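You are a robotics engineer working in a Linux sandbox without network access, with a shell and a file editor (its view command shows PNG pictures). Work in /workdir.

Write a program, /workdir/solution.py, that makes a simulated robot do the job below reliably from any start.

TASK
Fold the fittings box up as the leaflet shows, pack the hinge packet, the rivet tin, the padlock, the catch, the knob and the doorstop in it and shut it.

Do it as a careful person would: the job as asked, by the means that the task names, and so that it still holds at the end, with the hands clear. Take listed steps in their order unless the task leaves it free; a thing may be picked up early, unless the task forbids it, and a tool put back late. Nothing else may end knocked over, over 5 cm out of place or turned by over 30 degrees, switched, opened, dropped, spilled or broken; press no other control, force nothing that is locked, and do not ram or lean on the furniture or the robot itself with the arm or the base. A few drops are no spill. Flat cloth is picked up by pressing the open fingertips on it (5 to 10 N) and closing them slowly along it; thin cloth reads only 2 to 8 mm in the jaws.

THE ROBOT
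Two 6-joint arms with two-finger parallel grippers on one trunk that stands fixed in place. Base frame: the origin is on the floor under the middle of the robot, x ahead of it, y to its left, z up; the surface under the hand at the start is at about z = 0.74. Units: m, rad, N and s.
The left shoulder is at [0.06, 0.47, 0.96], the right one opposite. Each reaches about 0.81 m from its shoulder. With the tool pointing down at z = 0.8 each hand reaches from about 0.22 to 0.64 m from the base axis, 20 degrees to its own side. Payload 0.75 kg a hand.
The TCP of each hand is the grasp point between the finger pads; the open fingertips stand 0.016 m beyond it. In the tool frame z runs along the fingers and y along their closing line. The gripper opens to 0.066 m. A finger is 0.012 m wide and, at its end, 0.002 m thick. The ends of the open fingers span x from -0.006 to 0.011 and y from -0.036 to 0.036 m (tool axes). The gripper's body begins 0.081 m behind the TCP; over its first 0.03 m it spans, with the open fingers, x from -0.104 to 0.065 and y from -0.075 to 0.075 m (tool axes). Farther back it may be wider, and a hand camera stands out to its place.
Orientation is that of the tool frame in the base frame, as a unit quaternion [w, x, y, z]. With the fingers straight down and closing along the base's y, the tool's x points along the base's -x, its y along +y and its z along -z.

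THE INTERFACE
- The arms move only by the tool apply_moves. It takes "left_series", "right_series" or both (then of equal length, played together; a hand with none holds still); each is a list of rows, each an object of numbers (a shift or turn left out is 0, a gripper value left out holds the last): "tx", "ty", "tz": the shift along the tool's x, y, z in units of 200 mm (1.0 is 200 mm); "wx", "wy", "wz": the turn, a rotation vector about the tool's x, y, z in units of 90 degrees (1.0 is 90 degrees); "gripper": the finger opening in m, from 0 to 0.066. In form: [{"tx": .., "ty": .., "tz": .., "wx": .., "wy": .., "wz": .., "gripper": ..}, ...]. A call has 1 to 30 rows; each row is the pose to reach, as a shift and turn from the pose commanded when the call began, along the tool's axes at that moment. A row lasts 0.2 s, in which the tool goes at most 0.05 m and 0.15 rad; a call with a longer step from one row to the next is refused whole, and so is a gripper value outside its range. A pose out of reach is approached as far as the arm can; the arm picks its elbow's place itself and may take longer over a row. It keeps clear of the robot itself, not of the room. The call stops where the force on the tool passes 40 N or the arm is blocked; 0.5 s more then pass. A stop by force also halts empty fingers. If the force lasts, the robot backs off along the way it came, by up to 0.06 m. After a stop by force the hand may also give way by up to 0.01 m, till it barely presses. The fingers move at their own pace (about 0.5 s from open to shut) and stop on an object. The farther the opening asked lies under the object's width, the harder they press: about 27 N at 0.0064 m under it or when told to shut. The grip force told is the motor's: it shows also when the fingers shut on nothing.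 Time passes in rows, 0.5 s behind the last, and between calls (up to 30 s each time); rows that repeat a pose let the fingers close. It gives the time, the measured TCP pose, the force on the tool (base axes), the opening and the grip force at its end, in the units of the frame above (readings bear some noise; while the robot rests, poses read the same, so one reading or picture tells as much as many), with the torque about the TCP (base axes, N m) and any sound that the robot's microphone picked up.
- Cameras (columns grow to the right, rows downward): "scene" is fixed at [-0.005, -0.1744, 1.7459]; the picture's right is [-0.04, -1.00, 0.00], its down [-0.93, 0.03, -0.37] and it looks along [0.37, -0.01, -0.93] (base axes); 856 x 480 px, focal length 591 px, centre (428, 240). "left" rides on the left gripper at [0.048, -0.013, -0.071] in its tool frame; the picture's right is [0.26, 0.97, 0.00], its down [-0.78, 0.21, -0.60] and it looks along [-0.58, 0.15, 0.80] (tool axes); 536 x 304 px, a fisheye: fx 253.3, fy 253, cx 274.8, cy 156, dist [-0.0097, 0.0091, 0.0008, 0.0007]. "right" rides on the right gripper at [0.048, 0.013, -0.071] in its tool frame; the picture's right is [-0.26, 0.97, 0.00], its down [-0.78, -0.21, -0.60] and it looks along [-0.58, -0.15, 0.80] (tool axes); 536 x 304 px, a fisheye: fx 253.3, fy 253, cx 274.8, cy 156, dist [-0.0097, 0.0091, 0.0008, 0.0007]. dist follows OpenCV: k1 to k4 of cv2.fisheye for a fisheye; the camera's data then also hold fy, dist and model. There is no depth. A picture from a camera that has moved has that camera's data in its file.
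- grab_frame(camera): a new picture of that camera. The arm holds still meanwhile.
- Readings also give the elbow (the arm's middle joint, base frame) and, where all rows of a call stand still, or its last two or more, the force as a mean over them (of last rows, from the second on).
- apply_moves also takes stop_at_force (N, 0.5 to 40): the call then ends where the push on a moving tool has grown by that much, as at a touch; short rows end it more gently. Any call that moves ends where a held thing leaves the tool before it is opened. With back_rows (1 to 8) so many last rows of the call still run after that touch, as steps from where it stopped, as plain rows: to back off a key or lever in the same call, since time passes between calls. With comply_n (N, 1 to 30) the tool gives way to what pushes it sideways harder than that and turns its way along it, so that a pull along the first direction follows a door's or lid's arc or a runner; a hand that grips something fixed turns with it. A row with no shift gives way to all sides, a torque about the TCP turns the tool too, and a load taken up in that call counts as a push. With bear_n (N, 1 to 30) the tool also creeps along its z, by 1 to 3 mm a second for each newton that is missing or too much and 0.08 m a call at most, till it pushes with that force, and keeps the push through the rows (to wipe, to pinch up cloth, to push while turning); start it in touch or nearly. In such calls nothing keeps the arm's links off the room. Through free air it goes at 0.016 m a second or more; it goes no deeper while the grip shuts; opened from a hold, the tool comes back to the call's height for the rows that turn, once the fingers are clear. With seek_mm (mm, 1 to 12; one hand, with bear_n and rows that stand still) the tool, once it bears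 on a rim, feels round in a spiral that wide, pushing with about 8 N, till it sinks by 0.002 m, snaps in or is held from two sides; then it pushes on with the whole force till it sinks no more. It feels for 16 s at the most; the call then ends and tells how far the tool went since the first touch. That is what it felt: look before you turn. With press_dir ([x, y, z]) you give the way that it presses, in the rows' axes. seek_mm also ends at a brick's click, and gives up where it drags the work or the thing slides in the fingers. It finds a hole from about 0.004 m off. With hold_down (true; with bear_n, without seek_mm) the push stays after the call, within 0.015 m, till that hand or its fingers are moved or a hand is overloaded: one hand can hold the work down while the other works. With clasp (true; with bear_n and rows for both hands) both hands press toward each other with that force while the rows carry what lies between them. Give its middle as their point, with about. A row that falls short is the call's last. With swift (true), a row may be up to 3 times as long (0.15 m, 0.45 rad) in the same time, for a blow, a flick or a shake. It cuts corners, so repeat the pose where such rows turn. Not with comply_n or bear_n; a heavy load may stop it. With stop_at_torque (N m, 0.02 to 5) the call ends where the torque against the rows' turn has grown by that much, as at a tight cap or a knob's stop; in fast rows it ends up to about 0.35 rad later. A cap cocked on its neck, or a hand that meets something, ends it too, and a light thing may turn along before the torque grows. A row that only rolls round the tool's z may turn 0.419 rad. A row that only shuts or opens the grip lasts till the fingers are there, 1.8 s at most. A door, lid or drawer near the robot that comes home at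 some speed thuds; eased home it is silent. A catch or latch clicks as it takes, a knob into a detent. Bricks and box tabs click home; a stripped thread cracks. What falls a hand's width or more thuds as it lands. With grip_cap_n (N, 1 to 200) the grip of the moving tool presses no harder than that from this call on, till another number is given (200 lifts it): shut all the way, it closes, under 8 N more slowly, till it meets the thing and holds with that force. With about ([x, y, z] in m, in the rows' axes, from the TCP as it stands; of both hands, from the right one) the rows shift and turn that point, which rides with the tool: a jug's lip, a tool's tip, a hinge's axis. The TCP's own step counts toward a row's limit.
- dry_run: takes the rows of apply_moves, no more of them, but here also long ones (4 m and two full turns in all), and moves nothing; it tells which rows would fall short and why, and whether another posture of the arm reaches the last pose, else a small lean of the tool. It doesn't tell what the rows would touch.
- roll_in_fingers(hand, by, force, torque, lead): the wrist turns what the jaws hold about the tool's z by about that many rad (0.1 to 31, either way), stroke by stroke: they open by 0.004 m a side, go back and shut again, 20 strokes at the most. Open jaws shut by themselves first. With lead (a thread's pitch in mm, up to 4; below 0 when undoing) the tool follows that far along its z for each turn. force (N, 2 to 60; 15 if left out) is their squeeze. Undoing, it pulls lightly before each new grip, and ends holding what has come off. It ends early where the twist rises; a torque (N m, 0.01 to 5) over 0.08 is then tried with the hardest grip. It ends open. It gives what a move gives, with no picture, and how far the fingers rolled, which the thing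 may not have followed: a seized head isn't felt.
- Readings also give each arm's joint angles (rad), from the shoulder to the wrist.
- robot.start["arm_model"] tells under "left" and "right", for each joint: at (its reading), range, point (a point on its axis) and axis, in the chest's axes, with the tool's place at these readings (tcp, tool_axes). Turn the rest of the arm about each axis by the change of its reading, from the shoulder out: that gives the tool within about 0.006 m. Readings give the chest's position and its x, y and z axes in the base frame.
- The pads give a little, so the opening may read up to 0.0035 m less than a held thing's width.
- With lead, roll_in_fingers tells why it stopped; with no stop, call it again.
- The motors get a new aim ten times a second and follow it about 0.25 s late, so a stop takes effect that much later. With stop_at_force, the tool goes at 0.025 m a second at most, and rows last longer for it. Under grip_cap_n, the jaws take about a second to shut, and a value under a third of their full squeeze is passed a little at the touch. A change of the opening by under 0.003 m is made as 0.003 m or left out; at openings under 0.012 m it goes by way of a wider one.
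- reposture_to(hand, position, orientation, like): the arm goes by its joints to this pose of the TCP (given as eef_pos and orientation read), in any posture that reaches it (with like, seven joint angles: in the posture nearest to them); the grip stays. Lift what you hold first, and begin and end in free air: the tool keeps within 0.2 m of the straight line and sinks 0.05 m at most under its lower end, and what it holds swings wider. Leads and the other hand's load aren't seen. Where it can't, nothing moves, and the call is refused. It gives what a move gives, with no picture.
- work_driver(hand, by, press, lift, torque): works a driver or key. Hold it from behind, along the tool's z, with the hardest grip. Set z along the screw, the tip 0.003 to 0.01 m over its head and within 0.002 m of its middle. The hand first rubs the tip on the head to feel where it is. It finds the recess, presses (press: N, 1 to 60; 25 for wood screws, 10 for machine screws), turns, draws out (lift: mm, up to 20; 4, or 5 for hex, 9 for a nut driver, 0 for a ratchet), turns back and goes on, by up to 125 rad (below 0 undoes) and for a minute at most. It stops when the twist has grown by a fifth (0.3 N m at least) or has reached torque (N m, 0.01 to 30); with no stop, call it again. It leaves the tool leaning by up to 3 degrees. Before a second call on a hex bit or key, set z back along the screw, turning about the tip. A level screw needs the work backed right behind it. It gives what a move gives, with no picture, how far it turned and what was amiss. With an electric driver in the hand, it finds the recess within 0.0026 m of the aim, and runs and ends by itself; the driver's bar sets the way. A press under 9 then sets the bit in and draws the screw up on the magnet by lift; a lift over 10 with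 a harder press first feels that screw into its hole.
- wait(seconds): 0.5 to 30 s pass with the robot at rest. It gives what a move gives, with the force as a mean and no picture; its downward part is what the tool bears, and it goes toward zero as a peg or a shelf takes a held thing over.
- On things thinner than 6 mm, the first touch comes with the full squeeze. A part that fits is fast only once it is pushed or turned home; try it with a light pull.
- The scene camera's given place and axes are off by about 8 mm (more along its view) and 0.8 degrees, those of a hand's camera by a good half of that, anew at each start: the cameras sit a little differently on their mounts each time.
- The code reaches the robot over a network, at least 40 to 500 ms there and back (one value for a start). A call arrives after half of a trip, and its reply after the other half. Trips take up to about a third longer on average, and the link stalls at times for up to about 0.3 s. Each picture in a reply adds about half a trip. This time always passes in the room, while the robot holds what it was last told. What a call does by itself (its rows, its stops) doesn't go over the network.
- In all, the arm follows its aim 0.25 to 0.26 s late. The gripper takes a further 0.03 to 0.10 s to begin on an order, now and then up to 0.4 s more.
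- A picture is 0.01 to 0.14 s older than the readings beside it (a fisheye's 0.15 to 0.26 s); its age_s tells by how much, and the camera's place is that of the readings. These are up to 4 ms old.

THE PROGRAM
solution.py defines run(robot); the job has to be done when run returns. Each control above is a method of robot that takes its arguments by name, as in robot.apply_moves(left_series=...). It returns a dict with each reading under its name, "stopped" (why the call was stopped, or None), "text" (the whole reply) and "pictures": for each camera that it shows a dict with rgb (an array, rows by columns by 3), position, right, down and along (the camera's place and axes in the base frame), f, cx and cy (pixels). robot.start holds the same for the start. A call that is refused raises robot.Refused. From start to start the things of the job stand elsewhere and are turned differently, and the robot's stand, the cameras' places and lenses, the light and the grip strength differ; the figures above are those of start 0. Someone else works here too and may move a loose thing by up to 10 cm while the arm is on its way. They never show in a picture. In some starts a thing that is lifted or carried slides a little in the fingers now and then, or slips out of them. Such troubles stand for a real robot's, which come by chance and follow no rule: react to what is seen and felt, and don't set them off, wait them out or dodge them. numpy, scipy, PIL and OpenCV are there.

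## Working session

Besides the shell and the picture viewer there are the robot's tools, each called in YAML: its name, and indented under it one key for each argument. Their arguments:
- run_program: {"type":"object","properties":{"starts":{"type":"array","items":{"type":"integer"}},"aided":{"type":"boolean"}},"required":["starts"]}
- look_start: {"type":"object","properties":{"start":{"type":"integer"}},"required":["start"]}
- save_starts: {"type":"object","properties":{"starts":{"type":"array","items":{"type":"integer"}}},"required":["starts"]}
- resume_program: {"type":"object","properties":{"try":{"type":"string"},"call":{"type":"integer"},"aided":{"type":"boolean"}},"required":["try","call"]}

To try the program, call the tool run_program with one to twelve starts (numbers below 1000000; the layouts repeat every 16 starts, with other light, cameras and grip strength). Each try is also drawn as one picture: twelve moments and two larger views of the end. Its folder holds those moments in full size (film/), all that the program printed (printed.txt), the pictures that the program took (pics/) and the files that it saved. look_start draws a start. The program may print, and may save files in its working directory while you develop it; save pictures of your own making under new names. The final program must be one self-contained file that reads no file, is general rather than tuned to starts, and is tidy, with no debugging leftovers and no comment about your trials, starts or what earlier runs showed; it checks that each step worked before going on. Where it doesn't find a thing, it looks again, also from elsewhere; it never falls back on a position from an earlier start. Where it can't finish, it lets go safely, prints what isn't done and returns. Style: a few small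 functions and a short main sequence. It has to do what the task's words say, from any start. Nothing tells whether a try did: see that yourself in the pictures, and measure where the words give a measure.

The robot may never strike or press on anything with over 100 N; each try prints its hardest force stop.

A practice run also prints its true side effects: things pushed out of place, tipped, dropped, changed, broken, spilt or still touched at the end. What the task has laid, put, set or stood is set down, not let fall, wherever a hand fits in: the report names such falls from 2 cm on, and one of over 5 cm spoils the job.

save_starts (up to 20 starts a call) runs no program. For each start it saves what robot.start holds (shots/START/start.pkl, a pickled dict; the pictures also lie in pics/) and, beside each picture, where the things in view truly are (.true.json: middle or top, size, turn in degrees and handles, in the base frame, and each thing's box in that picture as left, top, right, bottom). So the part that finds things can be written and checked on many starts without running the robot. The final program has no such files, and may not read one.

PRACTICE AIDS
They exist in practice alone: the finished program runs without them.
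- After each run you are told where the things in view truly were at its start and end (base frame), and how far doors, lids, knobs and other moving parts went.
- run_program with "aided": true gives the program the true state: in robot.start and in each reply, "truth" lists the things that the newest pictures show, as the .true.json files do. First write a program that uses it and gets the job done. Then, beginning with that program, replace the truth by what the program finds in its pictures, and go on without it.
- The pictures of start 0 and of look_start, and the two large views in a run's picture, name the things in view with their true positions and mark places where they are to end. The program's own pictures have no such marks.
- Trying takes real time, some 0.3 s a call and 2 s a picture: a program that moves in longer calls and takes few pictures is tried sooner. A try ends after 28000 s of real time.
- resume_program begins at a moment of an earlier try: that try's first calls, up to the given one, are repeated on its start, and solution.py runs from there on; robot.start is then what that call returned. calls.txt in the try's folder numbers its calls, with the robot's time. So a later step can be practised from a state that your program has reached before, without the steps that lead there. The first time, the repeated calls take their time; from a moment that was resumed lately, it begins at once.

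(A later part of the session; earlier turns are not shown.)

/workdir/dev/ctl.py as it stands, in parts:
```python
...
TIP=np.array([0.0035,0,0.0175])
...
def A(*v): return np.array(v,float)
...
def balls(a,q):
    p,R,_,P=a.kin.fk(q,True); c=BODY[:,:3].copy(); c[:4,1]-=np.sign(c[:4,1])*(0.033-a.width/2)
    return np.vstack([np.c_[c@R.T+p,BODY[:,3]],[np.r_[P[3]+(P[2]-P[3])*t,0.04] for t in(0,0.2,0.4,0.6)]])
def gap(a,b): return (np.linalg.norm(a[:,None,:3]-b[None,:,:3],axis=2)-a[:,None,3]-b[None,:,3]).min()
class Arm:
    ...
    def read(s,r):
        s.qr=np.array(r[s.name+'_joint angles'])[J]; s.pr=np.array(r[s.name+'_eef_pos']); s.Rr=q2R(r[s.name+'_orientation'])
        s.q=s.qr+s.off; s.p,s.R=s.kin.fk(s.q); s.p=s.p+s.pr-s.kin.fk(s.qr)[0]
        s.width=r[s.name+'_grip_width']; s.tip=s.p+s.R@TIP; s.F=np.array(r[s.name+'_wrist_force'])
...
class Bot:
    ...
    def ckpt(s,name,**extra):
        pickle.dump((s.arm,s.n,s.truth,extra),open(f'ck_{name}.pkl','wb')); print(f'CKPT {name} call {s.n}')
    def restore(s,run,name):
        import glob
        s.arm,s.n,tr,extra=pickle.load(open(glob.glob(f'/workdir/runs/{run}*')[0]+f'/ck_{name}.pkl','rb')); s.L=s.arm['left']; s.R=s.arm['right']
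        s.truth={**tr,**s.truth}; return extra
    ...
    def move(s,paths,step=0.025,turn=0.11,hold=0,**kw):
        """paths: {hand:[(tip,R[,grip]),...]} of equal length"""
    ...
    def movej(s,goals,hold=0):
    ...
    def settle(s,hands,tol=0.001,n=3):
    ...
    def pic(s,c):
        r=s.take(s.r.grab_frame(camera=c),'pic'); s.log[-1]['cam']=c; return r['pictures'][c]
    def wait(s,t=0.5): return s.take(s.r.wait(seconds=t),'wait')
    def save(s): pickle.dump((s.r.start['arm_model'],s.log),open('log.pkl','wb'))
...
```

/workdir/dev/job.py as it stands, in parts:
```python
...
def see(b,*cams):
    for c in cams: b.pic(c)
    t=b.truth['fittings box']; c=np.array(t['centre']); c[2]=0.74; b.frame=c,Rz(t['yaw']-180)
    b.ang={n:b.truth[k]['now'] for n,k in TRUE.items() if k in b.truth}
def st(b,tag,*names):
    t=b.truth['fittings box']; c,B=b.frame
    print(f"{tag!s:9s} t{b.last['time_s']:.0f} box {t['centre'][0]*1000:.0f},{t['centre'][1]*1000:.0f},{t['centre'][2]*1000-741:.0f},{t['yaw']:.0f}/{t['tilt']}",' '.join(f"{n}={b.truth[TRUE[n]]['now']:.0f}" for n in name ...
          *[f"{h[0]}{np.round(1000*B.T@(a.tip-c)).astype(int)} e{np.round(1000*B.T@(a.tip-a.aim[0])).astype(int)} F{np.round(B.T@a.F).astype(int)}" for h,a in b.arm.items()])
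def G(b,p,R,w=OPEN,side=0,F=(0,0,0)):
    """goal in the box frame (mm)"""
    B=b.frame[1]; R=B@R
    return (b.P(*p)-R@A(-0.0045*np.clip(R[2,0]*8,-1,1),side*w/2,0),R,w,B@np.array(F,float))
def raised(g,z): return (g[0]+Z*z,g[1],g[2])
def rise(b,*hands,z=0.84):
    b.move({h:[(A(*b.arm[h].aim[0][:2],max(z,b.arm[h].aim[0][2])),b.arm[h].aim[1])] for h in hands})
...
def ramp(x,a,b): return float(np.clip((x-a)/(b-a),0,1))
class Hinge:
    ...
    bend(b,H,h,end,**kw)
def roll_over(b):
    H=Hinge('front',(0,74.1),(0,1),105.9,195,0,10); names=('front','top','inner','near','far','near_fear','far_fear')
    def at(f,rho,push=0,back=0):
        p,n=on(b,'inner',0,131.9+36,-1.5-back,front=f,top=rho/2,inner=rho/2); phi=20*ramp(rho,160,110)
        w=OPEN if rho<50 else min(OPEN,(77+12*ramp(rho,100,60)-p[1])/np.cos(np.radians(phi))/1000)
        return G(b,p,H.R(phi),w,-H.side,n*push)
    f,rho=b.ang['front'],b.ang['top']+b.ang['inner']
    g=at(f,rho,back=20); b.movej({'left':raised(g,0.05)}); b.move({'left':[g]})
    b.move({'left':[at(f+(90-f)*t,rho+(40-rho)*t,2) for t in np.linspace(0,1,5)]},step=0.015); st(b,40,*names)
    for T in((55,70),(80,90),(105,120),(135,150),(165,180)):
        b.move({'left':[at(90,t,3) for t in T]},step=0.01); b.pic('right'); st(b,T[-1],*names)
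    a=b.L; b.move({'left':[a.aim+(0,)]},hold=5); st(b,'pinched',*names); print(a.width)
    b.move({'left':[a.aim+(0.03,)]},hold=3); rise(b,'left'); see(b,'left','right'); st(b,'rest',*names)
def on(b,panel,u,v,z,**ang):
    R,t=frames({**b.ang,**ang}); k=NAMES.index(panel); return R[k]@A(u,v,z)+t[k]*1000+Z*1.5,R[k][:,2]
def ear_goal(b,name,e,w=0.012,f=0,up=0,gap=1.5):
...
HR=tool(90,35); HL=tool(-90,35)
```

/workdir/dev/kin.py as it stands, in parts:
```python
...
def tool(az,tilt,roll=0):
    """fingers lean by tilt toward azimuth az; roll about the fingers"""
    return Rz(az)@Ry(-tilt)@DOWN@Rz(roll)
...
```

```bash
cd /workdir && ls start0/pics runs/034_start3 runs/034_start3/pics | head -80; cat dev/p.sh; cat dev/mos.py; dev/p.sh 034
```

```text
runs/034_start3:
calls.txt
ck_ears.pkl
ck_front.pkl
film
film.png
log.pkl
pics
printed.txt
solution.py

runs/034_start3/pics:
068_left.json
068_left.png
075_right.json
075_right.png
080_left.json
080_left.png
091_left.json
091_left.png
096_left.json
096_left.png
105_left.json
105_left.png
115_left.json
115_left.png
132_left.json
132_left.png
139_left.json
139_left.png
144_left.json
144_left.png
152_left.json
152_left.png
157_left.json
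157_left.png
166_left.json
166_left.png
172_right.json
172_right.png
174_right.json
174_right.png

start0/pics:
000_left.json
000_left.png
000_right.json
000_right.png
000_scene.json
000_scene.png
#!/bin/bash
# p.sh RUN [from] : compact print of a run
cat /workdir/runs/$1*/printed.txt | sed 's/  */ /g; s/\[ /[/g' | tail -n +${2:-1} | head -n ${3:-200}
import sys,glob,cv2,numpy as np,json
# usage: mos.py run [pattern] [cols] [scale]  -> tmp/a.png ; scene pictures are cropped round the box
run=glob.glob(f'/workdir/runs/{sys.argv[1]}*')[0]
sel=sys.argv[2] if len(sys.argv)>2 else 'all'
cols=int(sys.argv[3]) if len(sys.argv)>3 else 3
sc=float(sys.argv[4]) if len(sys.argv)>4 else 1
fs=[f for f in sorted(glob.glob(run+'/pics/*.png')) if '/000_' not in f]
if sel in('left','right','scene'): fs=[f for f in fs if sel in f]
elif sel!='all': fs=eval('fs['+sel+']') if ':' in sel else [fs[int(i)] for i in sel.split(',')]
out=[]
for f in fs:
    im=cv2.imread(f); c=json.load(open(f[:-3]+'json'))
    if 'scene' in f:
        P=np.array([0.43,-0.03,0.78])-c['position']; w=P@c['along']
        x,y=c['cx']+c['f']*(P@c['right'])/w,c['cy']+c['f']*(P@c['down'])/w
        k=536/(0.62*c['f']/w); a=np.degrees(np.arctan2(-c['down'][1],-c['right'][1]))
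        M=cv2.getRotationMatrix2D((x,y),a,k); M[:,2]+=(268-x,152-y)
        im=cv2.warpAffine(im,M,(536,304),flags=cv2.INTER_CUBIC)
    else: im=cv2.rotate(im,cv2.ROTATE_180)
    im=cv2.resize(im,None,fx=sc,fy=sc,interpolation=cv2.INTER_CUBIC)
    im=(255*(im/255.)**0.8).astype(np.uint8)
    cv2.putText(im,f.split('/')[-1][:-4],(5,18),0,0.6,(0,255,255),2); out.append(im)
while len(out)%cols: out.append(out[0]*0)
cv2.imwrite('/workdir/tmp/a.png',np.vstack([np.hstack(out[i:i+cols]) for i in range(0,len(out),cols)]))
ear t109 box 399,76,0,-179/0 near_fear=127 near=80 l[-63 35 27] e[1 -1 0] F[-3 6 2] r[-1 -56 3] e[-1 -4 -2] F[1 4 24]
rest t114 box 399,75,0,-179/0 near_fear=72 near=79 l[-47 85 102] e[4 3 2] F[1 0 -7] r[-1 -55 3] e[-1 -4 -2] F[1 3 24]
ear t133 box 398,75,0,-179/0 far_fear=129 far=77 l[64 36 27] e[-1 0 -1] F[9 -7 -4] r[-1 -55 3] e[-1 -5 -2] F[2 3 25]
rest t138 box 398,75,0,-179/0 far_fear=75 far=76 l[52 82 98] e[-1 1 -2] F[0 -1 -7] r[0 -55 3] e[-1 -5 -2] F[1 3 24]
bent t146 box 397,75,0,-179/0 far=92 l[65 11 53] e[0 0 -1] F[-8 5 1] r[-1 -55 3] e[-2 -5 -2] F[2 2 25]
bent t148 box 397,75,0,-179/0 far=92 l[64 12 53] e[-1 1 0] F[-8 6 1] r[-1 -55 3] e[-2 -5 -2] F[0 3 26]
rest t151 box 397,75,0,-179/0 far=82 l[102 12 98] e[-1 1 -3] F[1 -2 -5] r[0 -55 3] e[-2 -5 -2] F[1 2 25]
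bent t162 box 397,75,0,-179/0 near=92 l[-68 11 52] e[-3 0 0] F[0 -8 -2] r[0 -55 3] e[-2 -5 -2] F[1 3 26]
bent t166 box 398,74,1,-179/1 near=92 l[-66 10 54] e[-1 -1 1] F[-9 5 -3] r[1 -56 3] e[-1 -6 -2] F[1 1 26]
rest t170 box 398,74,0,-179/0 near=84 l[-103 13 101] e[0 2 0] F[0 0 -7] r[0 -55 3] e[-1 -6 -2] F[1 1 26]
CKPT ears call 107
in t180 box 398,74,0,-179/0 front=-0 l[4 147 4] e[-1 0 -1] F[-7 13 8] r[0 -55 4] e[-1 -5 -2] F[3 -2 21]
pried t183 box 398,74,0,-179/0 front=1 l[-3 106 76] e[-7 -17 2] F[0 0 -8] r[0 -55 3] e[-1 -5 -2] F[4 0 25]
set t184 box 398,74,0,-179/0 front=1 l[6 135 83] e[1 0 0] F[9 -7 -6] r[0 -55 3] e[-1 -6 -2] F[-6 -6 27]
in t193 box 398,74,0,-179/0 front=0 l[4 147 4] e[0 0 -1] F[-8 13 7] r[1 -55 3] e[0 -5 -2] F[-3 -7 25]
pried t195 box 398,74,0,-179/0 front=32 l[4 116 76] e[0 -7 3] F[2 5 -7] r[0 -55 3] e[-1 -5 -2] F[-3 -7 25]
set t196 box 398,74,0,-179/0 front=10 l[5 134 83] e[1 -1 0] F[9 -7 -5] r[0 -55 3] e[-1 -5 -2] F[5 5 25]
bent t203 box 398,74,0,-179/0 front=91 top=7 inner=6 near=84 far=76 near_fear=72 far_fear=92 l[6 34 107] e[1 -1 1] F[-7 8 4] r[0 -55 3] e[-1 -6 -2] F[4 4 25]
bent t210 box 398,74,0,-179/0 front=91 top=6 inner=5 near=84 far=76 near_fear=72 far_fear=91 l[4 36 108] e[0 0 1] F[8 -4 -6] r[0 -55 3] e[-1 -6 -2] F[3 3 25]
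rest t214 box 398,73,0,-179/0 front=50 top=1 inner=1 near=75 far=76 near_fear=76 far_fear=76 l[6 123 155] e[2 3 0] F[0 -2 -7] r[0 -54 3] e[-1 -6 -2] F[3 3 26]
CKPT front call 137
40 t220 box 398,73,0,-179/0 front=96 top=13 inner=10 near=75 far=76 near_fear=111 far_fear=111 l[4 86 75] e[0 5 -2] F[-7 10 4] r[0 -54 3] e[-1 -6 -2] F[1 2 26]
70 t222 box 398,73,0,-179/0 front=98 top=39 inner=12 near=75 far=76 near_fear=125 far_fear=122 l[6 66 61] e[1 4 -2] F[-6 7 7] r[0 -55 3] e[-1 -6 -2] F[2 2 26]
90 t223 box 398,73,0,-179/0 front=100 top=50 inner=14 near=75 far=76 near_fear=131 far_fear=130 l[6 59 55] e[2 2 3] F[-10 12 17] r[1 -55 3] e[-1 -7 -2] F[2 2 26]
 !! stops so far: 1, the hardest at 40 N
 !! stopped in row 2 (left hand): the force on the tool passed its limit at 40 N (the readings are from after the stop); the commanded pose is now the measured one
Traceback (most recent call last):
 File "solution.py", line 12, in run
 roll_over(b)
 ~~~~~~~~~^^^
 File "/workdir/dev/job.py", line 82, in roll_over
 b.move({'left':[at(90,t,3) for t in T]},step=0.01); b.pic('right'); st(b,T[-1],*names)
 ~~~~~~^^^^^^^^^^^^^^^^^^^^^^^^^^^^^^^^^^^^^^^^^^^^
 File "/workdir/dev/ctl.py", line 85, in move
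 return s.play(seq,**kw)
 ~~~~~~^^^^^^^^^^
 File "/workdir/dev/ctl.py", line 112, in play
 if r['stopped'] or 'out of reach' in r['text']: s.save(); raise RuntimeError('stopped')
 ^^^^^^^^^^^^^^^^^^^^^^^^^^^^^
RuntimeError: stopped
```

View /workdir/start0/pics/000_scene.png

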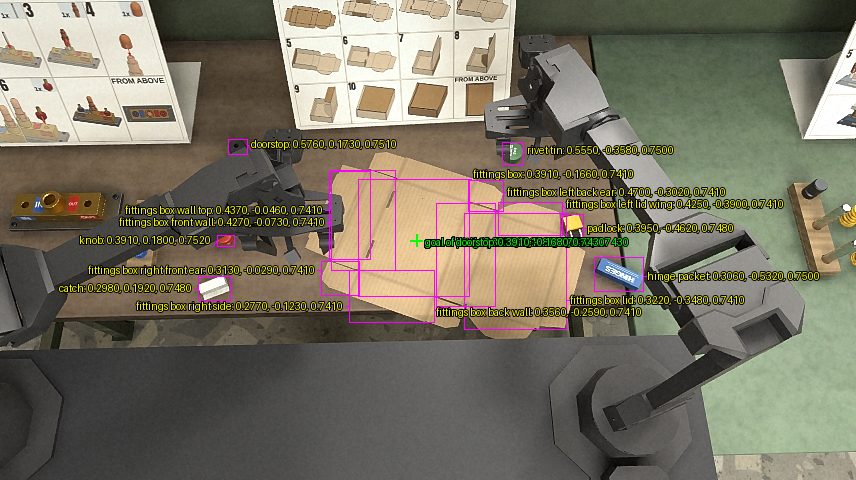

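```bash
cd /workdir && cat > tmp/t1.py <<'E'
import sys; sys.path.insert(0,'/workdir/dev')
from job import *
class AA: pass
def arm(h,w):
    a=AA(); a.kin=Kin(h); a.width=w; return a
L,Rr=arm('left',0.008),arm('right',0.066)
c=A(0.40,0.075,0.74)
H=Hinge('front',(0,74.1),(0,1),105.9,195,0,10)
for hv,lean in((-55,35),(-60,45)):
  R=tool(90,lean); qr,e=Rr.kin.ik(c+A(0,hv,3)/1000-R@TIP,R)
  for phi in(45,30,0,-20,-30,-40,-50):
    R=H.R(phi); q,e=L.kin.ik(c+A(0,118,20)/1000-R@TIP,R)
    print(hv,lean,phi,np.round(q,2),round(e,3),round(1000*gap(balls(L,q),balls(Rr,qr))))
print(np.round(HR,2),np.round(H.R(0),2))
E
python3 tmp/t1.py
```

```text
-55 35 45 [ 0.39  0.55  2.17  1.74  0.63 -1.14] 0 154
-55 35 30 [ 0.51  0.47  2.11  1.23  0.38 -0.57] 0 122
-55 35 0 [ 0.74  0.53  1.84 -0.19  0.65  0.88] 0 61
-55 35 -20 [ 0.85  0.68  1.59 -0.42  1.06  1.06] 0 34
-55 35 -30 [ 0.9   0.78  1.45 -0.48  1.26  1.08] 0 22
-55 35 -40 [ 0.94  0.9   1.3  -0.55  1.46  1.08] 0 -11
-55 35 -50 [ 0.96  1.02  1.14 -0.61  1.65  1.05] 0 -37
-60 45 45 [ 0.39  0.55  2.17  1.74  0.63 -1.14] 0 184
-60 45 30 [ 0.51  0.47  2.11  1.23  0.38 -0.57] 0 152
-60 45 0 [ 0.74  0.53  1.84 -0.19  0.65  0.88] 0 90
-60 45 -20 [ 0.85  0.68  1.59 -0.42  1.06  1.06] 0 61
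-60 45 -30 [ 0.9   0.78  1.45 -0.48  1.26  1.08] 0 45
-60 45 -40 [ 0.94  0.9   1.3  -0.55  1.46  1.08] 0 10
-60 45 -50 [ 0.96  1.02  1.14 -0.61  1.65  1.05] 0 -20
[[-0.   -1.    0.  ]
 [-0.82  0.    0.57]
 [-0.57  0.   -0.82]] [[-0.98  0.    0.17]
 [ 0.    1.    0.  ]
 [-0.17  0.   -0.98]]
```

```bash
cd /workdir && cat >> dev/job.py <<'E'
ROLL=('front','top','inner','near','far','near_fear','far_fear')
def prefold(b,low=20,tilt=-35):
    H=Hinge('front',(0,74.1),(0,1),105.9,195,0,10)
    def at(f,phi,w,r=48,n=2):
        p,_=on(b,'front',0,74.1+r,n,front=f); return G(b,p,H.R(phi),w,-H.side)
    f=b.ang['front']
    b.movej({'left':at(f,90-f,0.03,r=125,n=15)}); b.move({'left':[at(f,90-f,0.03,n=15),at(f,90-f,0.008,n=4)]}); st(b,'caged',*ROLL)
    for t in((0.2,0.4),(0.6,0.8),(0.9,1)):
        b.move({'left':[at(f+(low-f)*x,90-f+(tilt-90+f)*x,0.008) for x in t]}); b.pic('right'); st(b,'turn',*ROLL)
    b.settle(['left'],tol=0.002); b.wait(6); st(b,'dwell',*ROLL); b.arm['left'].bias=np.zeros(6)
    b.move({'left':[at(30,-10,0.008),at(40,0,0.008),at(40,0,0.03,n=10)]}); rise(b,'left',z=0.86); see(b,'left','right'); st(b,'rest',*ROLL)
E
cat > solution.py <<'E'
import sys; sys.path.insert(0,'/workdir/dev')
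from job import *
def run(robot):
    b=Bot(robot); b.__dict__.update(b.restore('034','front')); g=b.g
    prefold(b,tilt=-33)
    b.ckpt('pre',frame=b.frame,ang=b.ang,g=g)
    roll_over(b)
    b.ckpt('rolled',frame=b.frame,ang=b.ang,g=g)
    b.save()
E
```

```text
(no output)
```

resume_program:
  try: "034_start3"
  call: 137
  aided: true

```text
start 3: the program ran to its end; ended at 256 s after 32 calls; force stops 0; side effects: order box is still touched; picture: runs/035_start3/film.png
truly, at the start (base frame, m): fittings box middle [0.431, 0.046, 0.741], turned 175.0 degrees; hinge packet middle [0.342, -0.304, 0.75], turned -164.0 degrees; fittings box inside top [0.431, 0.045, 0.743], turned 175.0 degrees; rivet tin middle [0.45, -0.361, 0.75], turned 37.0 degrees; padlock middle [0.686, -0.288, 0.748], turned 63.0 degrees; catch middle [0.304, 0.286, 0.748], turned -53.0 degrees; knob middle [0.542, 0.375, 0.752], turned 35.0 degrees; doorstop middle [0.468, 0.294, 0.751], turned -63.0 degrees; fittings box right front ear middle [0.318, 0.157, 0.741], turned to -0.0 degrees (shut 90.0, open 0.0); fittings box inner wall middle [0.445, 0.203, 0.741], turned to -0.0 degrees (shut 90.0, open 0.0); fittings box wall top middle [0.442, 0.174, 0.741], turned to -0.0 degrees (shut 90.0, open 0.0); fittings box front wall middle [0.44, 0.146, 0.741], turned to -0.0 degrees (shut 90.0, open 0.0); fittings box right lid wing middle [0.302, -0.14, 0.741], turned to 0.0 degrees (shut 90.0, open 0.0); fittings box lid middle [0.413, -0.147, 0.741], turned to 0.0 degrees (shut 90.0, open 0.0); fittings box right back ear middle [0.3, -0.041, 0.741], turned to 0.0 degrees (shut 90.0, open 0.0); fittings box right side middle [0.309, 0.058, 0.741], turned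 to 0.0 degrees (shut 90.0, open 0.0)
truly, at the end (base frame, m): fittings box middle [0.398, 0.073, 0.741], turned -179.0 degrees; hinge packet middle [0.342, -0.304, 0.75], turned -164.0 degrees; fittings box inside top [0.398, 0.071, 0.743], turned -179.0 degrees; rivet tin middle [0.45, -0.361, 0.75], turned 37.0 degrees; padlock middle [0.686, -0.288, 0.748], turned 63.0 degrees; catch middle [0.304, 0.286, 0.748], turned -53.0 degrees; knob middle [0.542, 0.375, 0.752], turned 35.0 degrees; doorstop middle [0.468, 0.294, 0.751], turned -63.0 degrees; fittings box back wall middle [0.4, -0.027, 0.742], turned to 0.4 degrees (shut 90.0, open 0.0); fittings box inner wall middle [0.397, 0.16, 0.803], turned to 35.0 degrees (shut 90.0, open 0.0); fittings box wall top middle [0.396, 0.18, 0.784], turned to 54.6 degrees (shut 90.0, open 0.0); fittings box front wall middle [0.396, 0.164, 0.761], turned to 49.1 degrees (shut 90.0, open 0.0); fittings box left back ear middle [0.5, -0.024, 0.767], turned to -0.6 degrees (shut 90.0, open 0.0); fittings box left front ear middle [0.468, 0.15, 0.771], turned to 80.2 degrees (shut 90.0, open 0.0); fittings box right back ear middle [0.297, -0.028, 0.766], turned to -5.6 degrees (shut 90.0, open 0.0); fittings box right front ear middle [0.326, 0.147, 0.77], turned to 81.4 degrees (shut 90.0, open 0.0)
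truly, parts that move: fittings box right front ear turns from 90 (shut) to 0 (open) degrees: -0 at the start, -5.7 to 135.6 on the way, 81.4 at the end; fittings box inner wall turns from 90 (shut) to 0 (open) degrees: -0 at the start, -0.1 to 69.6 on the way, 35 at the end; fittings box wall top turns from 90 (shut) to 0 (open) degrees: -0 at the start, -0.3 to 97.8 on the way, 54.6 at the end; fittings box front wall turns from 90 (shut) to 0 (open) degrees: -0 at the start, -1.8 to 90.9 on the way, 49.1 at the end; fittings box right lid wing turns from 90 (shut) to 0 (open) degrees: 0 at the start, 0 to 0 on the way, 0 at the end; fittings box lid turns from 90 (shut) to 0 (open) degrees: 0 at the start, -0.4 to 0 on the way, -0.4 at the end; fittings box right back ear turns from 90 (shut) to 0 (open) degrees: 0 at the start, -5.7 to 0 on the way, -5.6 at the end; fittings box right side turns from 90 (shut) to 0 (open) degrees: 0 at the start, 0 to 92.5 on the way, 74.6 at the end
ged     t219 box 398,73,0,-179/0 front=50 top=1 inner=1 near=75 far=76 near_fear=76 far_fear=76 l[  4 106  39] e[0 1 0] F[-6  3  4] r[  0 -55   4] e[-1 -6 -2] F[ 4  3 25]
turn      t221 box 398,73,0,-179/0 front=45 top=14 inner=11 near=75 far=76 near_fear=72 far_fear=75 l[  5 112  35] e[ 1 -3  2] F[-7  5  3] r[  0 -55   4] e[-1 -6 -2] F[ 2  2 25]
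turn      t223 box 398,73,0,-179/0 front=30 top=58 inner=13 near=75 far=76 near_fear=72 far_fear=75 l[  6 119  28] e[ 1 -1  1] F[-6  8  7] r[  0 -55   4] e[-1 -6 -2] F[ 2  2 25]
turn      t225 box 398,73,0,-179/0 front=24 top=79 inner=12 near=75 far=76 near_fear=72 far_fear=75 l[  5 121  24] e[ 1 -1  2] F[-6  7  6] r[  0 -55   4] e[-1 -6 -2] F[ 2  2 25]
dwell     t233 box 398,73,0,-179/0 front=22 top=84 inner=10 near=75 far=76 near_fear=72 far_fear=75 l[  5 121  22] e[1 0 0] F[-4  5  6] r[  0 -55   4] e[-1 -6 -2] F[ 2  1 25]
rest      t237 box 398,73,0,-179/0 front=35 top=48 inner=2 near=75 far=76 near_fear=72 far_fear=75 l[  4 120 120] e[0 0 0] F[ 1 -1 -7] r[  0 -55   4] e[-1 -6 -2] F[ 2  1 26]
CKPT pre call 151
40        t243 box 398,73,0,-179/0 front=77 top=58 inner=2 near=75 far=76 near_fear=87 far_fear=86 l[ 3 83 74] e[-1  2 -2] F[-8  7  2] r[  0 -55   4] e[-1 -6 -2] F[ 2  1 26]
70        t245 box 398,73,0,-179/0 front=84 top=68 inner=6 near=75 far=76 near_fear=103 far_fear=102 l[ 3 61 62] e[-1  0 -2] F[-6  6  7] r[  0 -55   3] e[-1 -7 -2] F[ 1  1 26]
90        t246 box 398,73,0,-179/0 front=86 top=78 inner=9 near=75 far=76 near_fear=104 far_fear=105 l[ 3 55 51] e[-1 -2  0] F[-5  4  8] r[  0 -55   3] e[-1 -7 -2] F[ 1  1 26]
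120       t248 box 398,73,0,-179/0 front=89 top=98 inner=16 near=75 far=76 near_fear=90 far_fear=92 l[ 4 58 34] e[-1  1  0] F[-7  6  7] r[  0 -55   3] e[-1 -7 -2] F[ 1  2 25]
150       t249 box 398,73,0,-179/0 front=89 top=98 inner=53 near=75 far=76 near_fear=90 far_fear=90 l[ 5 64 24] e[1 1 1] F[-4  5  7] r[  0 -55   3] e[-1 -7 -2] F[ 2  2 27]
180       t250 box 398,73,0,-179/0 front=89 top=96 inner=64 near=75 far=76 near_fear=90 far_fear=90 l[ 5 66 23] e[ 1 -6  6] F[  7 -13   0] r[  0 -55   4] e[-1 -6 -2] F[ 2  1 25]
pinched   t253 box 398,73,0,-179/0 front=89 top=92 inner=70 near=75 far=76 near_fear=90 far_fear=90 l[ 5 66 23] e[ 1 -5  6] F[ 2 -4  1] r[  0 -55   3] e[-1 -7 -2] F[ 2  2 26]
0.018
rest      t256 box 398,73,0,-179/0 front=49 top=55 inner=35 near=75 far=76 near_fear=81 far_fear=80 l[ 3 71 99] e[-1  0 -1] F[ 0  0 -7] r[  0 -55   3] e[-1 -7 -2] F[ 1  0 27]
CKPT rolled call 169
```

```bash
cd /workdir && python3 dev/mos.py 035 right 3 1.0; ls runs/035_start3/pics runs/035_start3/film; tail -20 runs/035_start3/calls.txt | cut -c1-200
```

```text
runs/035_start3/film:
00_82s.png
01_93s.png
02_99s.png
03_117s.png
04_133s.png
05_150s.png
06_158s.png
07_178s.png
08_199s.png
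09_223s.png
10_235s.png
11_256s.png

runs/035_start3/pics:
167_left.json
167_left.png
171_right.json
171_right.png
174_right.json
174_right.png
176_right.json
176_right.png
182_left.json
182_left.png
183_right.json
183_right.png
188_right.json
188_right.png
190_right.json
190_right.png
193_right.json
193_right.png
195_right.json
195_right.png
197_right.json
197_right.png
201_left.json
201_left.png
202_right.json
202_right.png
150 237.0 s grab_frame
151 237.2 s grab_frame
152 239.0 s apply_moves
153 240.3 s apply_moves
154 242.9 s apply_moves
155 244.7 s apply_moves
156 244.9 s grab_frame
157 246.5 s apply_moves
158 246.7 s grab_frame
159 247.8 s apply_moves
160 248.0 s grab_frame
161 249.2 s apply_moves
162 249.3 s grab_frame
163 250.5 s apply_moves
164 250.6 s grab_frame
165 252.6 s apply_moves
166 254.2 s apply_moves
167 255.7 s apply_moves
168 255.9 s grab_frame
169 256.1 s grab_frame
```

View /workdir/tmp/a.png

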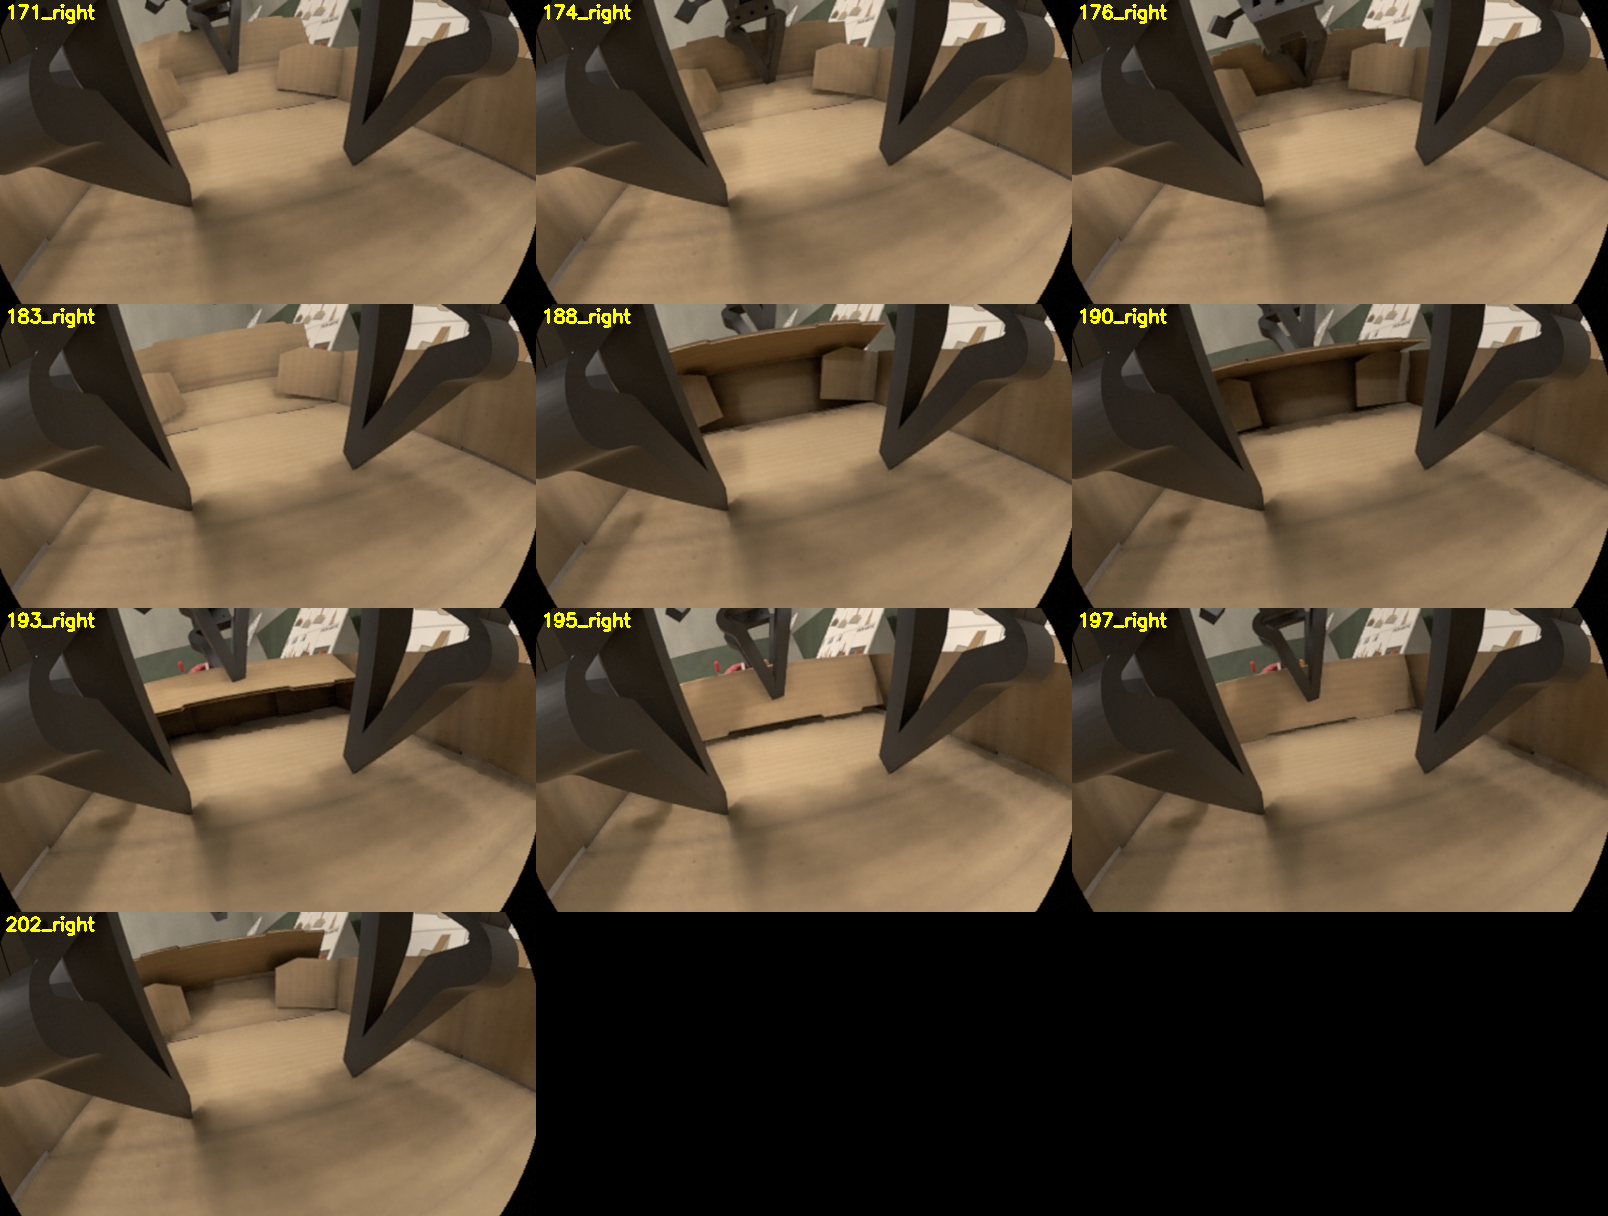

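```bash
cd /workdir && python3 - <<'E'
s=open('dev/job.py').read()
i=s.index('def roll_over'); j=s.index('def on(')
s=s[:i]+'''def roll_over(b):
    H=Hinge('front',(0,74.1),(0,1),105.9,195,0,10); names=('front','top','inner','near_fear','far_fear')
    def at(f,rho,push=0,back=0):
        top=min(rho,90); p,n=on(b,'inner',0,131.9+38,-1.5-back,front=f,top=top,inner=rho-top); phi=20*ramp(rho,160,110); p[2]=max(p[2],20)
        w=OPEN if rho<50 else min(OPEN,(77+12*ramp(rho,100,60)-p[1])/np.cos(np.radians(phi))/1000)
        return G(b,p,H.R(phi),w,-H.side,n*push)
    f,rho=b.ang['front'],b.ang['top']+b.ang['inner']
    g=at(f,rho,back=20); b.movej({'left':raised(g,0.05)}); b.move({'left':[g]})
    b.move({'left':[at(f+(88-f)*t,rho+(75-rho)*t,2) for t in np.linspace(0,1,5)]},step=0.015); st(b,40,*names)
    b.move({'left':[at(90,t,2) for t in(90,105,120,135,150)]},step=0.01); b.pic('right'); st(b,150,*names)
    for w,z in((0.018,22),(0.012,23),(0.006,24),(0,25)):
        b.move({'left':[G(b,(0,76,z),H.R(0),w,H.side,(0,0,2))]},hold=3); st(b,w,*names); print(b.L.width)
    b.move({'left':[G(b,(0,71,20),H.R(0),0)]},hold=3); st(b,'down',*names); print(b.L.width)
    a=b.L; b.move({'left':[a.aim+(0.03,)]},hold=3); rise(b,'left'); see(b,'left','right'); st(b,'rest',*names)
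'''+s[j:]
open('dev/job.py','w').write(s)
E
cat > solution.py <<'E'
import sys; sys.path.insert(0,'/workdir/dev')
from job import *
def run(robot):
    b=Bot(robot); b.__dict__.update(b.restore('035','pre')); g=b.g
    roll_over(b)
    b.ckpt('rolled',frame=b.frame,ang=b.ang,g=g)
    b.save()
E
```

```text
(no output)
```

resume_program:
  try: "035_start3"
  call: 151
  aided: true

```text
start 3: the program crashed; ended at 240 s after 3 calls; force stops 0; side effects: order box is still touched; picture: runs/036_start3/film.png
truly, at the start (base frame, m): fittings box middle [0.431, 0.046, 0.741], turned 175.0 degrees; hinge packet middle [0.342, -0.304, 0.75], turned -164.0 degrees; fittings box inside top [0.431, 0.045, 0.743], turned 175.0 degrees; rivet tin middle [0.45, -0.361, 0.75], turned 37.0 degrees; padlock middle [0.686, -0.288, 0.748], turned 63.0 degrees; catch middle [0.304, 0.286, 0.748], turned -53.0 degrees; knob middle [0.542, 0.375, 0.752], turned 35.0 degrees; doorstop middle [0.468, 0.294, 0.751], turned -63.0 degrees; fittings box right front ear middle [0.318, 0.157, 0.741], turned to -0.0 degrees (shut 90.0, open 0.0); fittings box inner wall middle [0.445, 0.203, 0.741], turned to -0.0 degrees (shut 90.0, open 0.0); fittings box wall top middle [0.442, 0.174, 0.741], turned to -0.0 degrees (shut 90.0, open 0.0); fittings box front wall middle [0.44, 0.146, 0.741], turned to -0.0 degrees (shut 90.0, open 0.0); fittings box right lid wing middle [0.302, -0.14, 0.741], turned to 0.0 degrees (shut 90.0, open 0.0); fittings box lid middle [0.413, -0.147, 0.741], turned to 0.0 degrees (shut 90.0, open 0.0); fittings box right back ear middle [0.3, -0.041, 0.741], turned to 0.0 degrees (shut 90.0, open 0.0); fittings box right side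 middle [0.309, 0.058, 0.741], turned to 0.0 degrees (shut 90.0, open 0.0)
truly, at the end (base frame, m): fittings box middle [0.398, 0.073, 0.741], turned -179.0 degrees; hinge packet middle [0.342, -0.304, 0.75], turned -164.0 degrees; fittings box inside top [0.398, 0.072, 0.743], turned -179.0 degrees; rivet tin middle [0.45, -0.361, 0.75], turned 37.0 degrees; padlock middle [0.686, -0.288, 0.748], turned 63.0 degrees; catch middle [0.304, 0.286, 0.748], turned -53.0 degrees; knob middle [0.542, 0.375, 0.752], turned 35.0 degrees; doorstop middle [0.468, 0.294, 0.751], turned -63.0 degrees; fittings box back wall middle [0.4, -0.027, 0.742], turned to 0.3 degrees (shut 90.0, open 0.0); fittings box inner wall middle [0.396, 0.192, 0.803], turned to 1.5 degrees (shut 90.0, open 0.0); fittings box wall top middle [0.396, 0.19, 0.774], turned to 47.8 degrees (shut 90.0, open 0.0); fittings box front wall middle [0.396, 0.168, 0.756], turned to 35.0 degrees (shut 90.0, open 0.0); fittings box left back ear middle [0.503, -0.024, 0.766], turned to -0.6 degrees (shut 90.0, open 0.0); fittings box right back ear middle [0.294, -0.028, 0.765], turned to -5.6 degrees (shut 90.0, open 0.0); fittings box left side middle [0.501, 0.075, 0.766], turned to 75.7 degrees (shut 90.0, open 0.0); fittings box right side middle [0.295, 0.071, 0.766], turned to 74.6 degrees (shut 90.0, open 0.0)
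truly, parts that move: fittings box right front ear turns from 90 (shut) to 0 (open) degrees: -0 at the start, -0 to 75.5 on the way, 72.2 at the end; fittings box inner wall turns from 90 (shut) to 0 (open) degrees: -0 at the start, -0 to 13.4 on the way, 1.5 at the end; fittings box wall top turns from 90 (shut) to 0 (open) degrees: -0 at the start, -0 to 83.8 on the way, 47.8 at the end; fittings box front wall turns from 90 (shut) to 0 (open) degrees: -0 at the start, -0 to 50.5 on the way, 35 at the end; fittings box right lid wing turns from 90 (shut) to 0 (open) degrees: 0 at the start, 0 to 0 on the way, 0 at the end; fittings box lid turns from 90 (shut) to 0 (open) degrees: 0 at the start, -0.4 to 0 on the way, -0.4 at the end; fittings box right back ear turns from 90 (shut) to 0 (open) degrees: 0 at the start, -5.6 to 0 on the way, -5.6 at the end; fittings box right side turns from 90 (shut) to 0 (open) degrees: 0 at the start, 0 to 75.1 on the way, 74.6 at the end
Traceback (most recent call last):
  File "solution.py", line 5, in run
    roll_over(b)
    ~~~~~~~~~^^^
  File "/workdir/dev/job.py", line 80, in roll_over
    b.move({'left':[at(f+(88-f)*t,rho+(75-rho)*t,2) for t in np.linspace(0,1,5)]},step=0.015); st(b,40,*names)
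    ~~~~~~^^^^^^^^^^^^^^^^^^^^^^^^^^^^^^^^^^^^^^^^^^^^^^^^^^^^^^^^^^^^^^^^^^^^^^^^^^^^^^^^^^^
  File "/workdir/dev/ctl.py", line 85, in move
    return s.play(seq,**kw)
           ~~~~~~^^^^^^^^^^
  File "/workdir/dev/ctl.py", line 108, in play
    r=s.take(s.r.apply_moves(**args,**kw),tag)
             ~~~~~~~~~~~~~~~^^^^^^^^^^^^^
Refused: -0.01041529080961752 is not a number from 0 to 0.066
```

```bash
cd /workdir && python3 - <<'E'
s=open('dev/job.py').read()
s=s.replace("w=OPEN if rho<50 else min(OPEN,(77+12*ramp(rho,100,60)-p[1])/np.cos(np.radians(phi))/1000)","w=OPEN if f<85 else min(OPEN,(77+12*ramp(rho,100,60)-p[1])/np.cos(np.radians(phi))/1000)")
open('dev/job.py','w').write(s)
E
sed -n '/^def roll_over/,/^def on/p' dev/job.py; cat solution.py
```

```text
def roll_over(b):
    H=Hinge('front',(0,74.1),(0,1),105.9,195,0,10); names=('front','top','inner','near_fear','far_fear')
    def at(f,rho,push=0,back=0):
        top=min(rho,90); p,n=on(b,'inner',0,131.9+38,-1.5-back,front=f,top=top,inner=rho-top); phi=20*ramp(rho,160,110); p[2]=max(p[2],20)
        w=OPEN if f<85 else min(OPEN,(77+12*ramp(rho,100,60)-p[1])/np.cos(np.radians(phi))/1000)
        return G(b,p,H.R(phi),w,-H.side,n*push)
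    f,rho=b.ang['front'],b.ang['top']+b.ang['inner']
    g=at(f,rho,back=20); b.movej({'left':raised(g,0.05)}); b.move({'left':[g]})
    b.move({'left':[at(f+(88-f)*t,rho+(75-rho)*t,2) for t in np.linspace(0,1,5)]},step=0.015); st(b,40,*names)
    b.move({'left':[at(90,t,2) for t in(90,105,120,135,150)]},step=0.01); b.pic('right'); st(b,150,*names)
    for w,z in((0.018,22),(0.012,23),(0.006,24),(0,25)):
        b.move({'left':[G(b,(0,76,z),H.R(0),w,H.side,(0,0,2))]},hold=3); st(b,w,*names); print(b.L.width)
    b.move({'left':[G(b,(0,71,20),H.R(0),0)]},hold=3); st(b,'down',*names); print(b.L.width)
    a=b.L; b.move({'left':[a.aim+(0.03,)]},hold=3); rise(b,'left'); see(b,'left','right'); st(b,'rest',*names)
def on(b,panel,u,v,z,**ang):
import sys; sys.path.insert(0,'/workdir/dev')
from job import *
def run(robot):
    b=Bot(robot); b.__dict__.update(b.restore('035','pre')); g=b.g
    roll_over(b)
    b.ckpt('rolled',frame=b.frame,ang=b.ang,g=g)
    b.save()
```

resume_program:
  try: "035_start3"
  call: 151
  aided: true

```text
start 3: the program crashed; ended at 244 s after 4 calls; force stops 1, the hardest at 40 N; side effects: order box is still touched; order box inner is still touched; picture: runs/037_start3/film.png
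truly, at the start (base frame, m): fittings box middle [0.431, 0.046, 0.741], turned 175.0 degrees; hinge packet middle [0.342, -0.304, 0.75], turned -164.0 degrees; fittings box inside top [0.431, 0.045, 0.743], turned 175.0 degrees; rivet tin middle [0.45, -0.361, 0.75], turned 37.0 degrees; padlock middle [0.686, -0.288, 0.748], turned 63.0 degrees; catch middle [0.304, 0.286, 0.748], turned -53.0 degrees; knob middle [0.542, 0.375, 0.752], turned 35.0 degrees; doorstop middle [0.468, 0.294, 0.751], turned -63.0 degrees; fittings box right front ear middle [0.318, 0.157, 0.741], turned to -0.0 degrees (shut 90.0, open 0.0); fittings box inner wall middle [0.445, 0.203, 0.741], turned to -0.0 degrees (shut 90.0, open 0.0); fittings box wall top middle [0.442, 0.174, 0.741], turned to -0.0 degrees (shut 90.0, open 0.0); fittings box front wall middle [0.44, 0.146, 0.741], turned to -0.0 degrees (shut 90.0, open 0.0); fittings box right lid wing middle [0.302, -0.14, 0.741], turned to 0.0 degrees (shut 90.0, open 0.0); fittings box lid middle [0.413, -0.147, 0.741], turned to 0.0 degrees (shut 90.0, open 0.0); fittings box right back ear middle [0.3, -0.041, 0.741], turned to 0.0 degrees (shut 90.0, open 0.0); fittings box right side middle [0.309, 0.058, 0.741], turned to 0.0 degrees (shut 90.0, open 0.0)
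truly, at the end (base frame, m): fittings box middle [0.401, 0.072, 0.741], turned -180.0 degrees; hinge packet middle [0.342, -0.304, 0.75], turned -164.0 degrees; fittings box inside top [0.401, 0.07, 0.743], turned -180.0 degrees; rivet tin middle [0.45, -0.361, 0.75], turned 37.0 degrees; padlock middle [0.686, -0.288, 0.748], turned 63.0 degrees; catch middle [0.304, 0.286, 0.748], turned -53.0 degrees; knob middle [0.542, 0.375, 0.752], turned 35.0 degrees; doorstop middle [0.468, 0.294, 0.751], turned -63.0 degrees; fittings box wall top middle [0.4, 0.139, 0.794], turned to 58.8 degrees (shut 90.0, open 0.0); fittings box inner wall middle [0.4, 0.112, 0.799], turned to 18.8 degrees (shut 90.0, open 0.0); fittings box back wall middle [0.401, -0.028, 0.742], turned to 0.1 degrees (shut 90.0, open 0.0); fittings box front wall middle [0.4, 0.144, 0.767], turned to 93.6 degrees (shut 90.0, open 0.0); fittings box left front ear middle [0.475, 0.129, 0.771], turned to 116.7 degrees (shut 90.0, open 0.0); fittings box right front ear middle [0.325, 0.129, 0.771], turned to 117.2 degrees (shut 90.0, open 0.0); fittings box left back ear middle [0.502, -0.027, 0.767], turned to -0.6 degrees (shut 90.0, open 0.0); fittings box right back ear middle [0.297, -0.028, 0.766], turned to -5.6 degrees (shut 90.0, open 0.0)
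truly, parts that move: fittings box right front ear turns from 90 (shut) to 0 (open) degrees: -0 at the start, -0 to 117.2 on the way, 117.2 at the end; fittings box inner wall turns from 90 (shut) to 0 (open) degrees: -0 at the start, -0 to 19.2 on the way, 18.8 at the end; fittings box wall top turns from 90 (shut) to 0 (open) degrees: -0 at the start, -0 to 65.5 on the way, 58.8 at the end; fittings box front wall turns from 90 (shut) to 0 (open) degrees: -0 at the start, -0 to 93.6 on the way, 93.6 at the end; fittings box right lid wing turns from 90 (shut) to 0 (open) degrees: 0 at the start, 0 to 0 on the way, 0 at the end; fittings box lid turns from 90 (shut) to 0 (open) degrees: 0 at the start, -0.4 to 0 on the way, -0.4 at the end; fittings box right back ear turns from 90 (shut) to 0 (open) degrees: 0 at the start, -5.6 to 0 on the way, -5.6 at the end; fittings box right side turns from 90 (shut) to 0 (open) degrees: 0 at the start, 0 to 74.6 on the way, 74.6 at the end
40        t243 box 398,73,0,-179/0 front=92 top=66 inner=4 near_fear=115 far_fear=114 l[ 4 60 57] e[-1  1 -2] F[-6  8  5] r[  0 -55   3] e[-1 -6 -2] F[ 1  1 26]
   !! stops so far: 1, the hardest at 40 N
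   !! stopped in row 5 (left hand): the force on the tool passed its limit at 40 N (the readings are from after the stop); the commanded pose is now the measured one
Traceback (most recent call last):
  File "solution.py", line 5, in run
    roll_over(b)
    ~~~~~~~~~^^^
  File "/workdir/dev/job.py", line 81, in roll_over
    b.move({'left':[at(90,t,2) for t in(90,105,120,135,150)]},step=0.01); b.pic('right'); st(b,150,*names)
    ~~~~~~^^^^^^^^^^^^^^^^^^^^^^^^^^^^^^^^^^^^^^^^^^^^^^^^^^^^^^^^^^^^^^
  File "/workdir/dev/ctl.py", line 85, in move
    return s.play(seq,**kw)
           ~~~~~~^^^^^^^^^^
  File "/workdir/dev/ctl.py", line 112, in play
    if r['stopped'] or 'out of reach' in r['text']: s.save(); raise RuntimeError('stopped')
                                                              ^^^^^^^^^^^^^^^^^^^^^^^^^^^^^
RuntimeError: stopped
```

```bash
cd /workdir && python3 - <<'E'
s=open('dev/job.py').read()
i=s.index('def roll_over'); j=s.index('def on(')
s=s[:i]+'''def roll_over(b):
    H=Hinge('front',(0,74.1),(0,1),105.9,195,0,10); names=('front','top','inner','near_fear','far_fear')
    def at(f,rho,r=38,shut=False,back=0):
        top=min(rho,90); p,n=on(b,'inner',0,131.9+r,-1.5-back,front=f,top=top,inner=rho-top); phi=20*ramp(rho,160,110); p[2]=max(p[2],20)
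        w=(77+33/np.tan(np.radians(f))-p[1])/np.cos(np.radians(phi))/1000 if shut else OPEN
        return G(b,p,H.R(phi),min(w,OPEN),-H.side,n*2)
    f,rho=b.ang['front'],b.ang['top']+b.ang['inner']
    g=at(f,rho,40,back=20); b.movej({'left':raised(g,0.05)}); b.move({'left':[g]})
    b.move({'left':[at(f+(70-f)*t,rho+(85-rho)*t,40) for t in np.linspace(0,1,5)]},step=0.015); st(b,85,*names)
    b.move({'left':[at(72,100),at(75,112)]},step=0.01); st(b,112,*names)
    b.move({'left':[at(75,112,shut=True),at(82,112,shut=True),at(90,112,shut=True)]},step=0.005); st(b,112,*names)
    b.move({'left':[at(90,t,shut=True) for t in(120,135,150)]},step=0.01); b.pic('right'); st(b,150,*names)
    for w,z in((0.018,22),(0.012,23),(0.006,24),(0,25)):
        b.move({'left':[G(b,(0,76,z),H.R(0),w,H.side,(0,0,2))]},hold=3); st(b,w,*names); print(b.L.width)
    b.move({'left':[G(b,(0,71,20),H.R(0),0)]},hold=3); st(b,'down',*names); print(b.L.width)
    a=b.L; b.move({'left':[a.aim+(0.03,)]},hold=3); rise(b,'left'); see(b,'left','right'); st(b,'rest',*names)
'''+s[j:]
open('dev/job.py','w').write(s)
E
```

```text
(no output)
```

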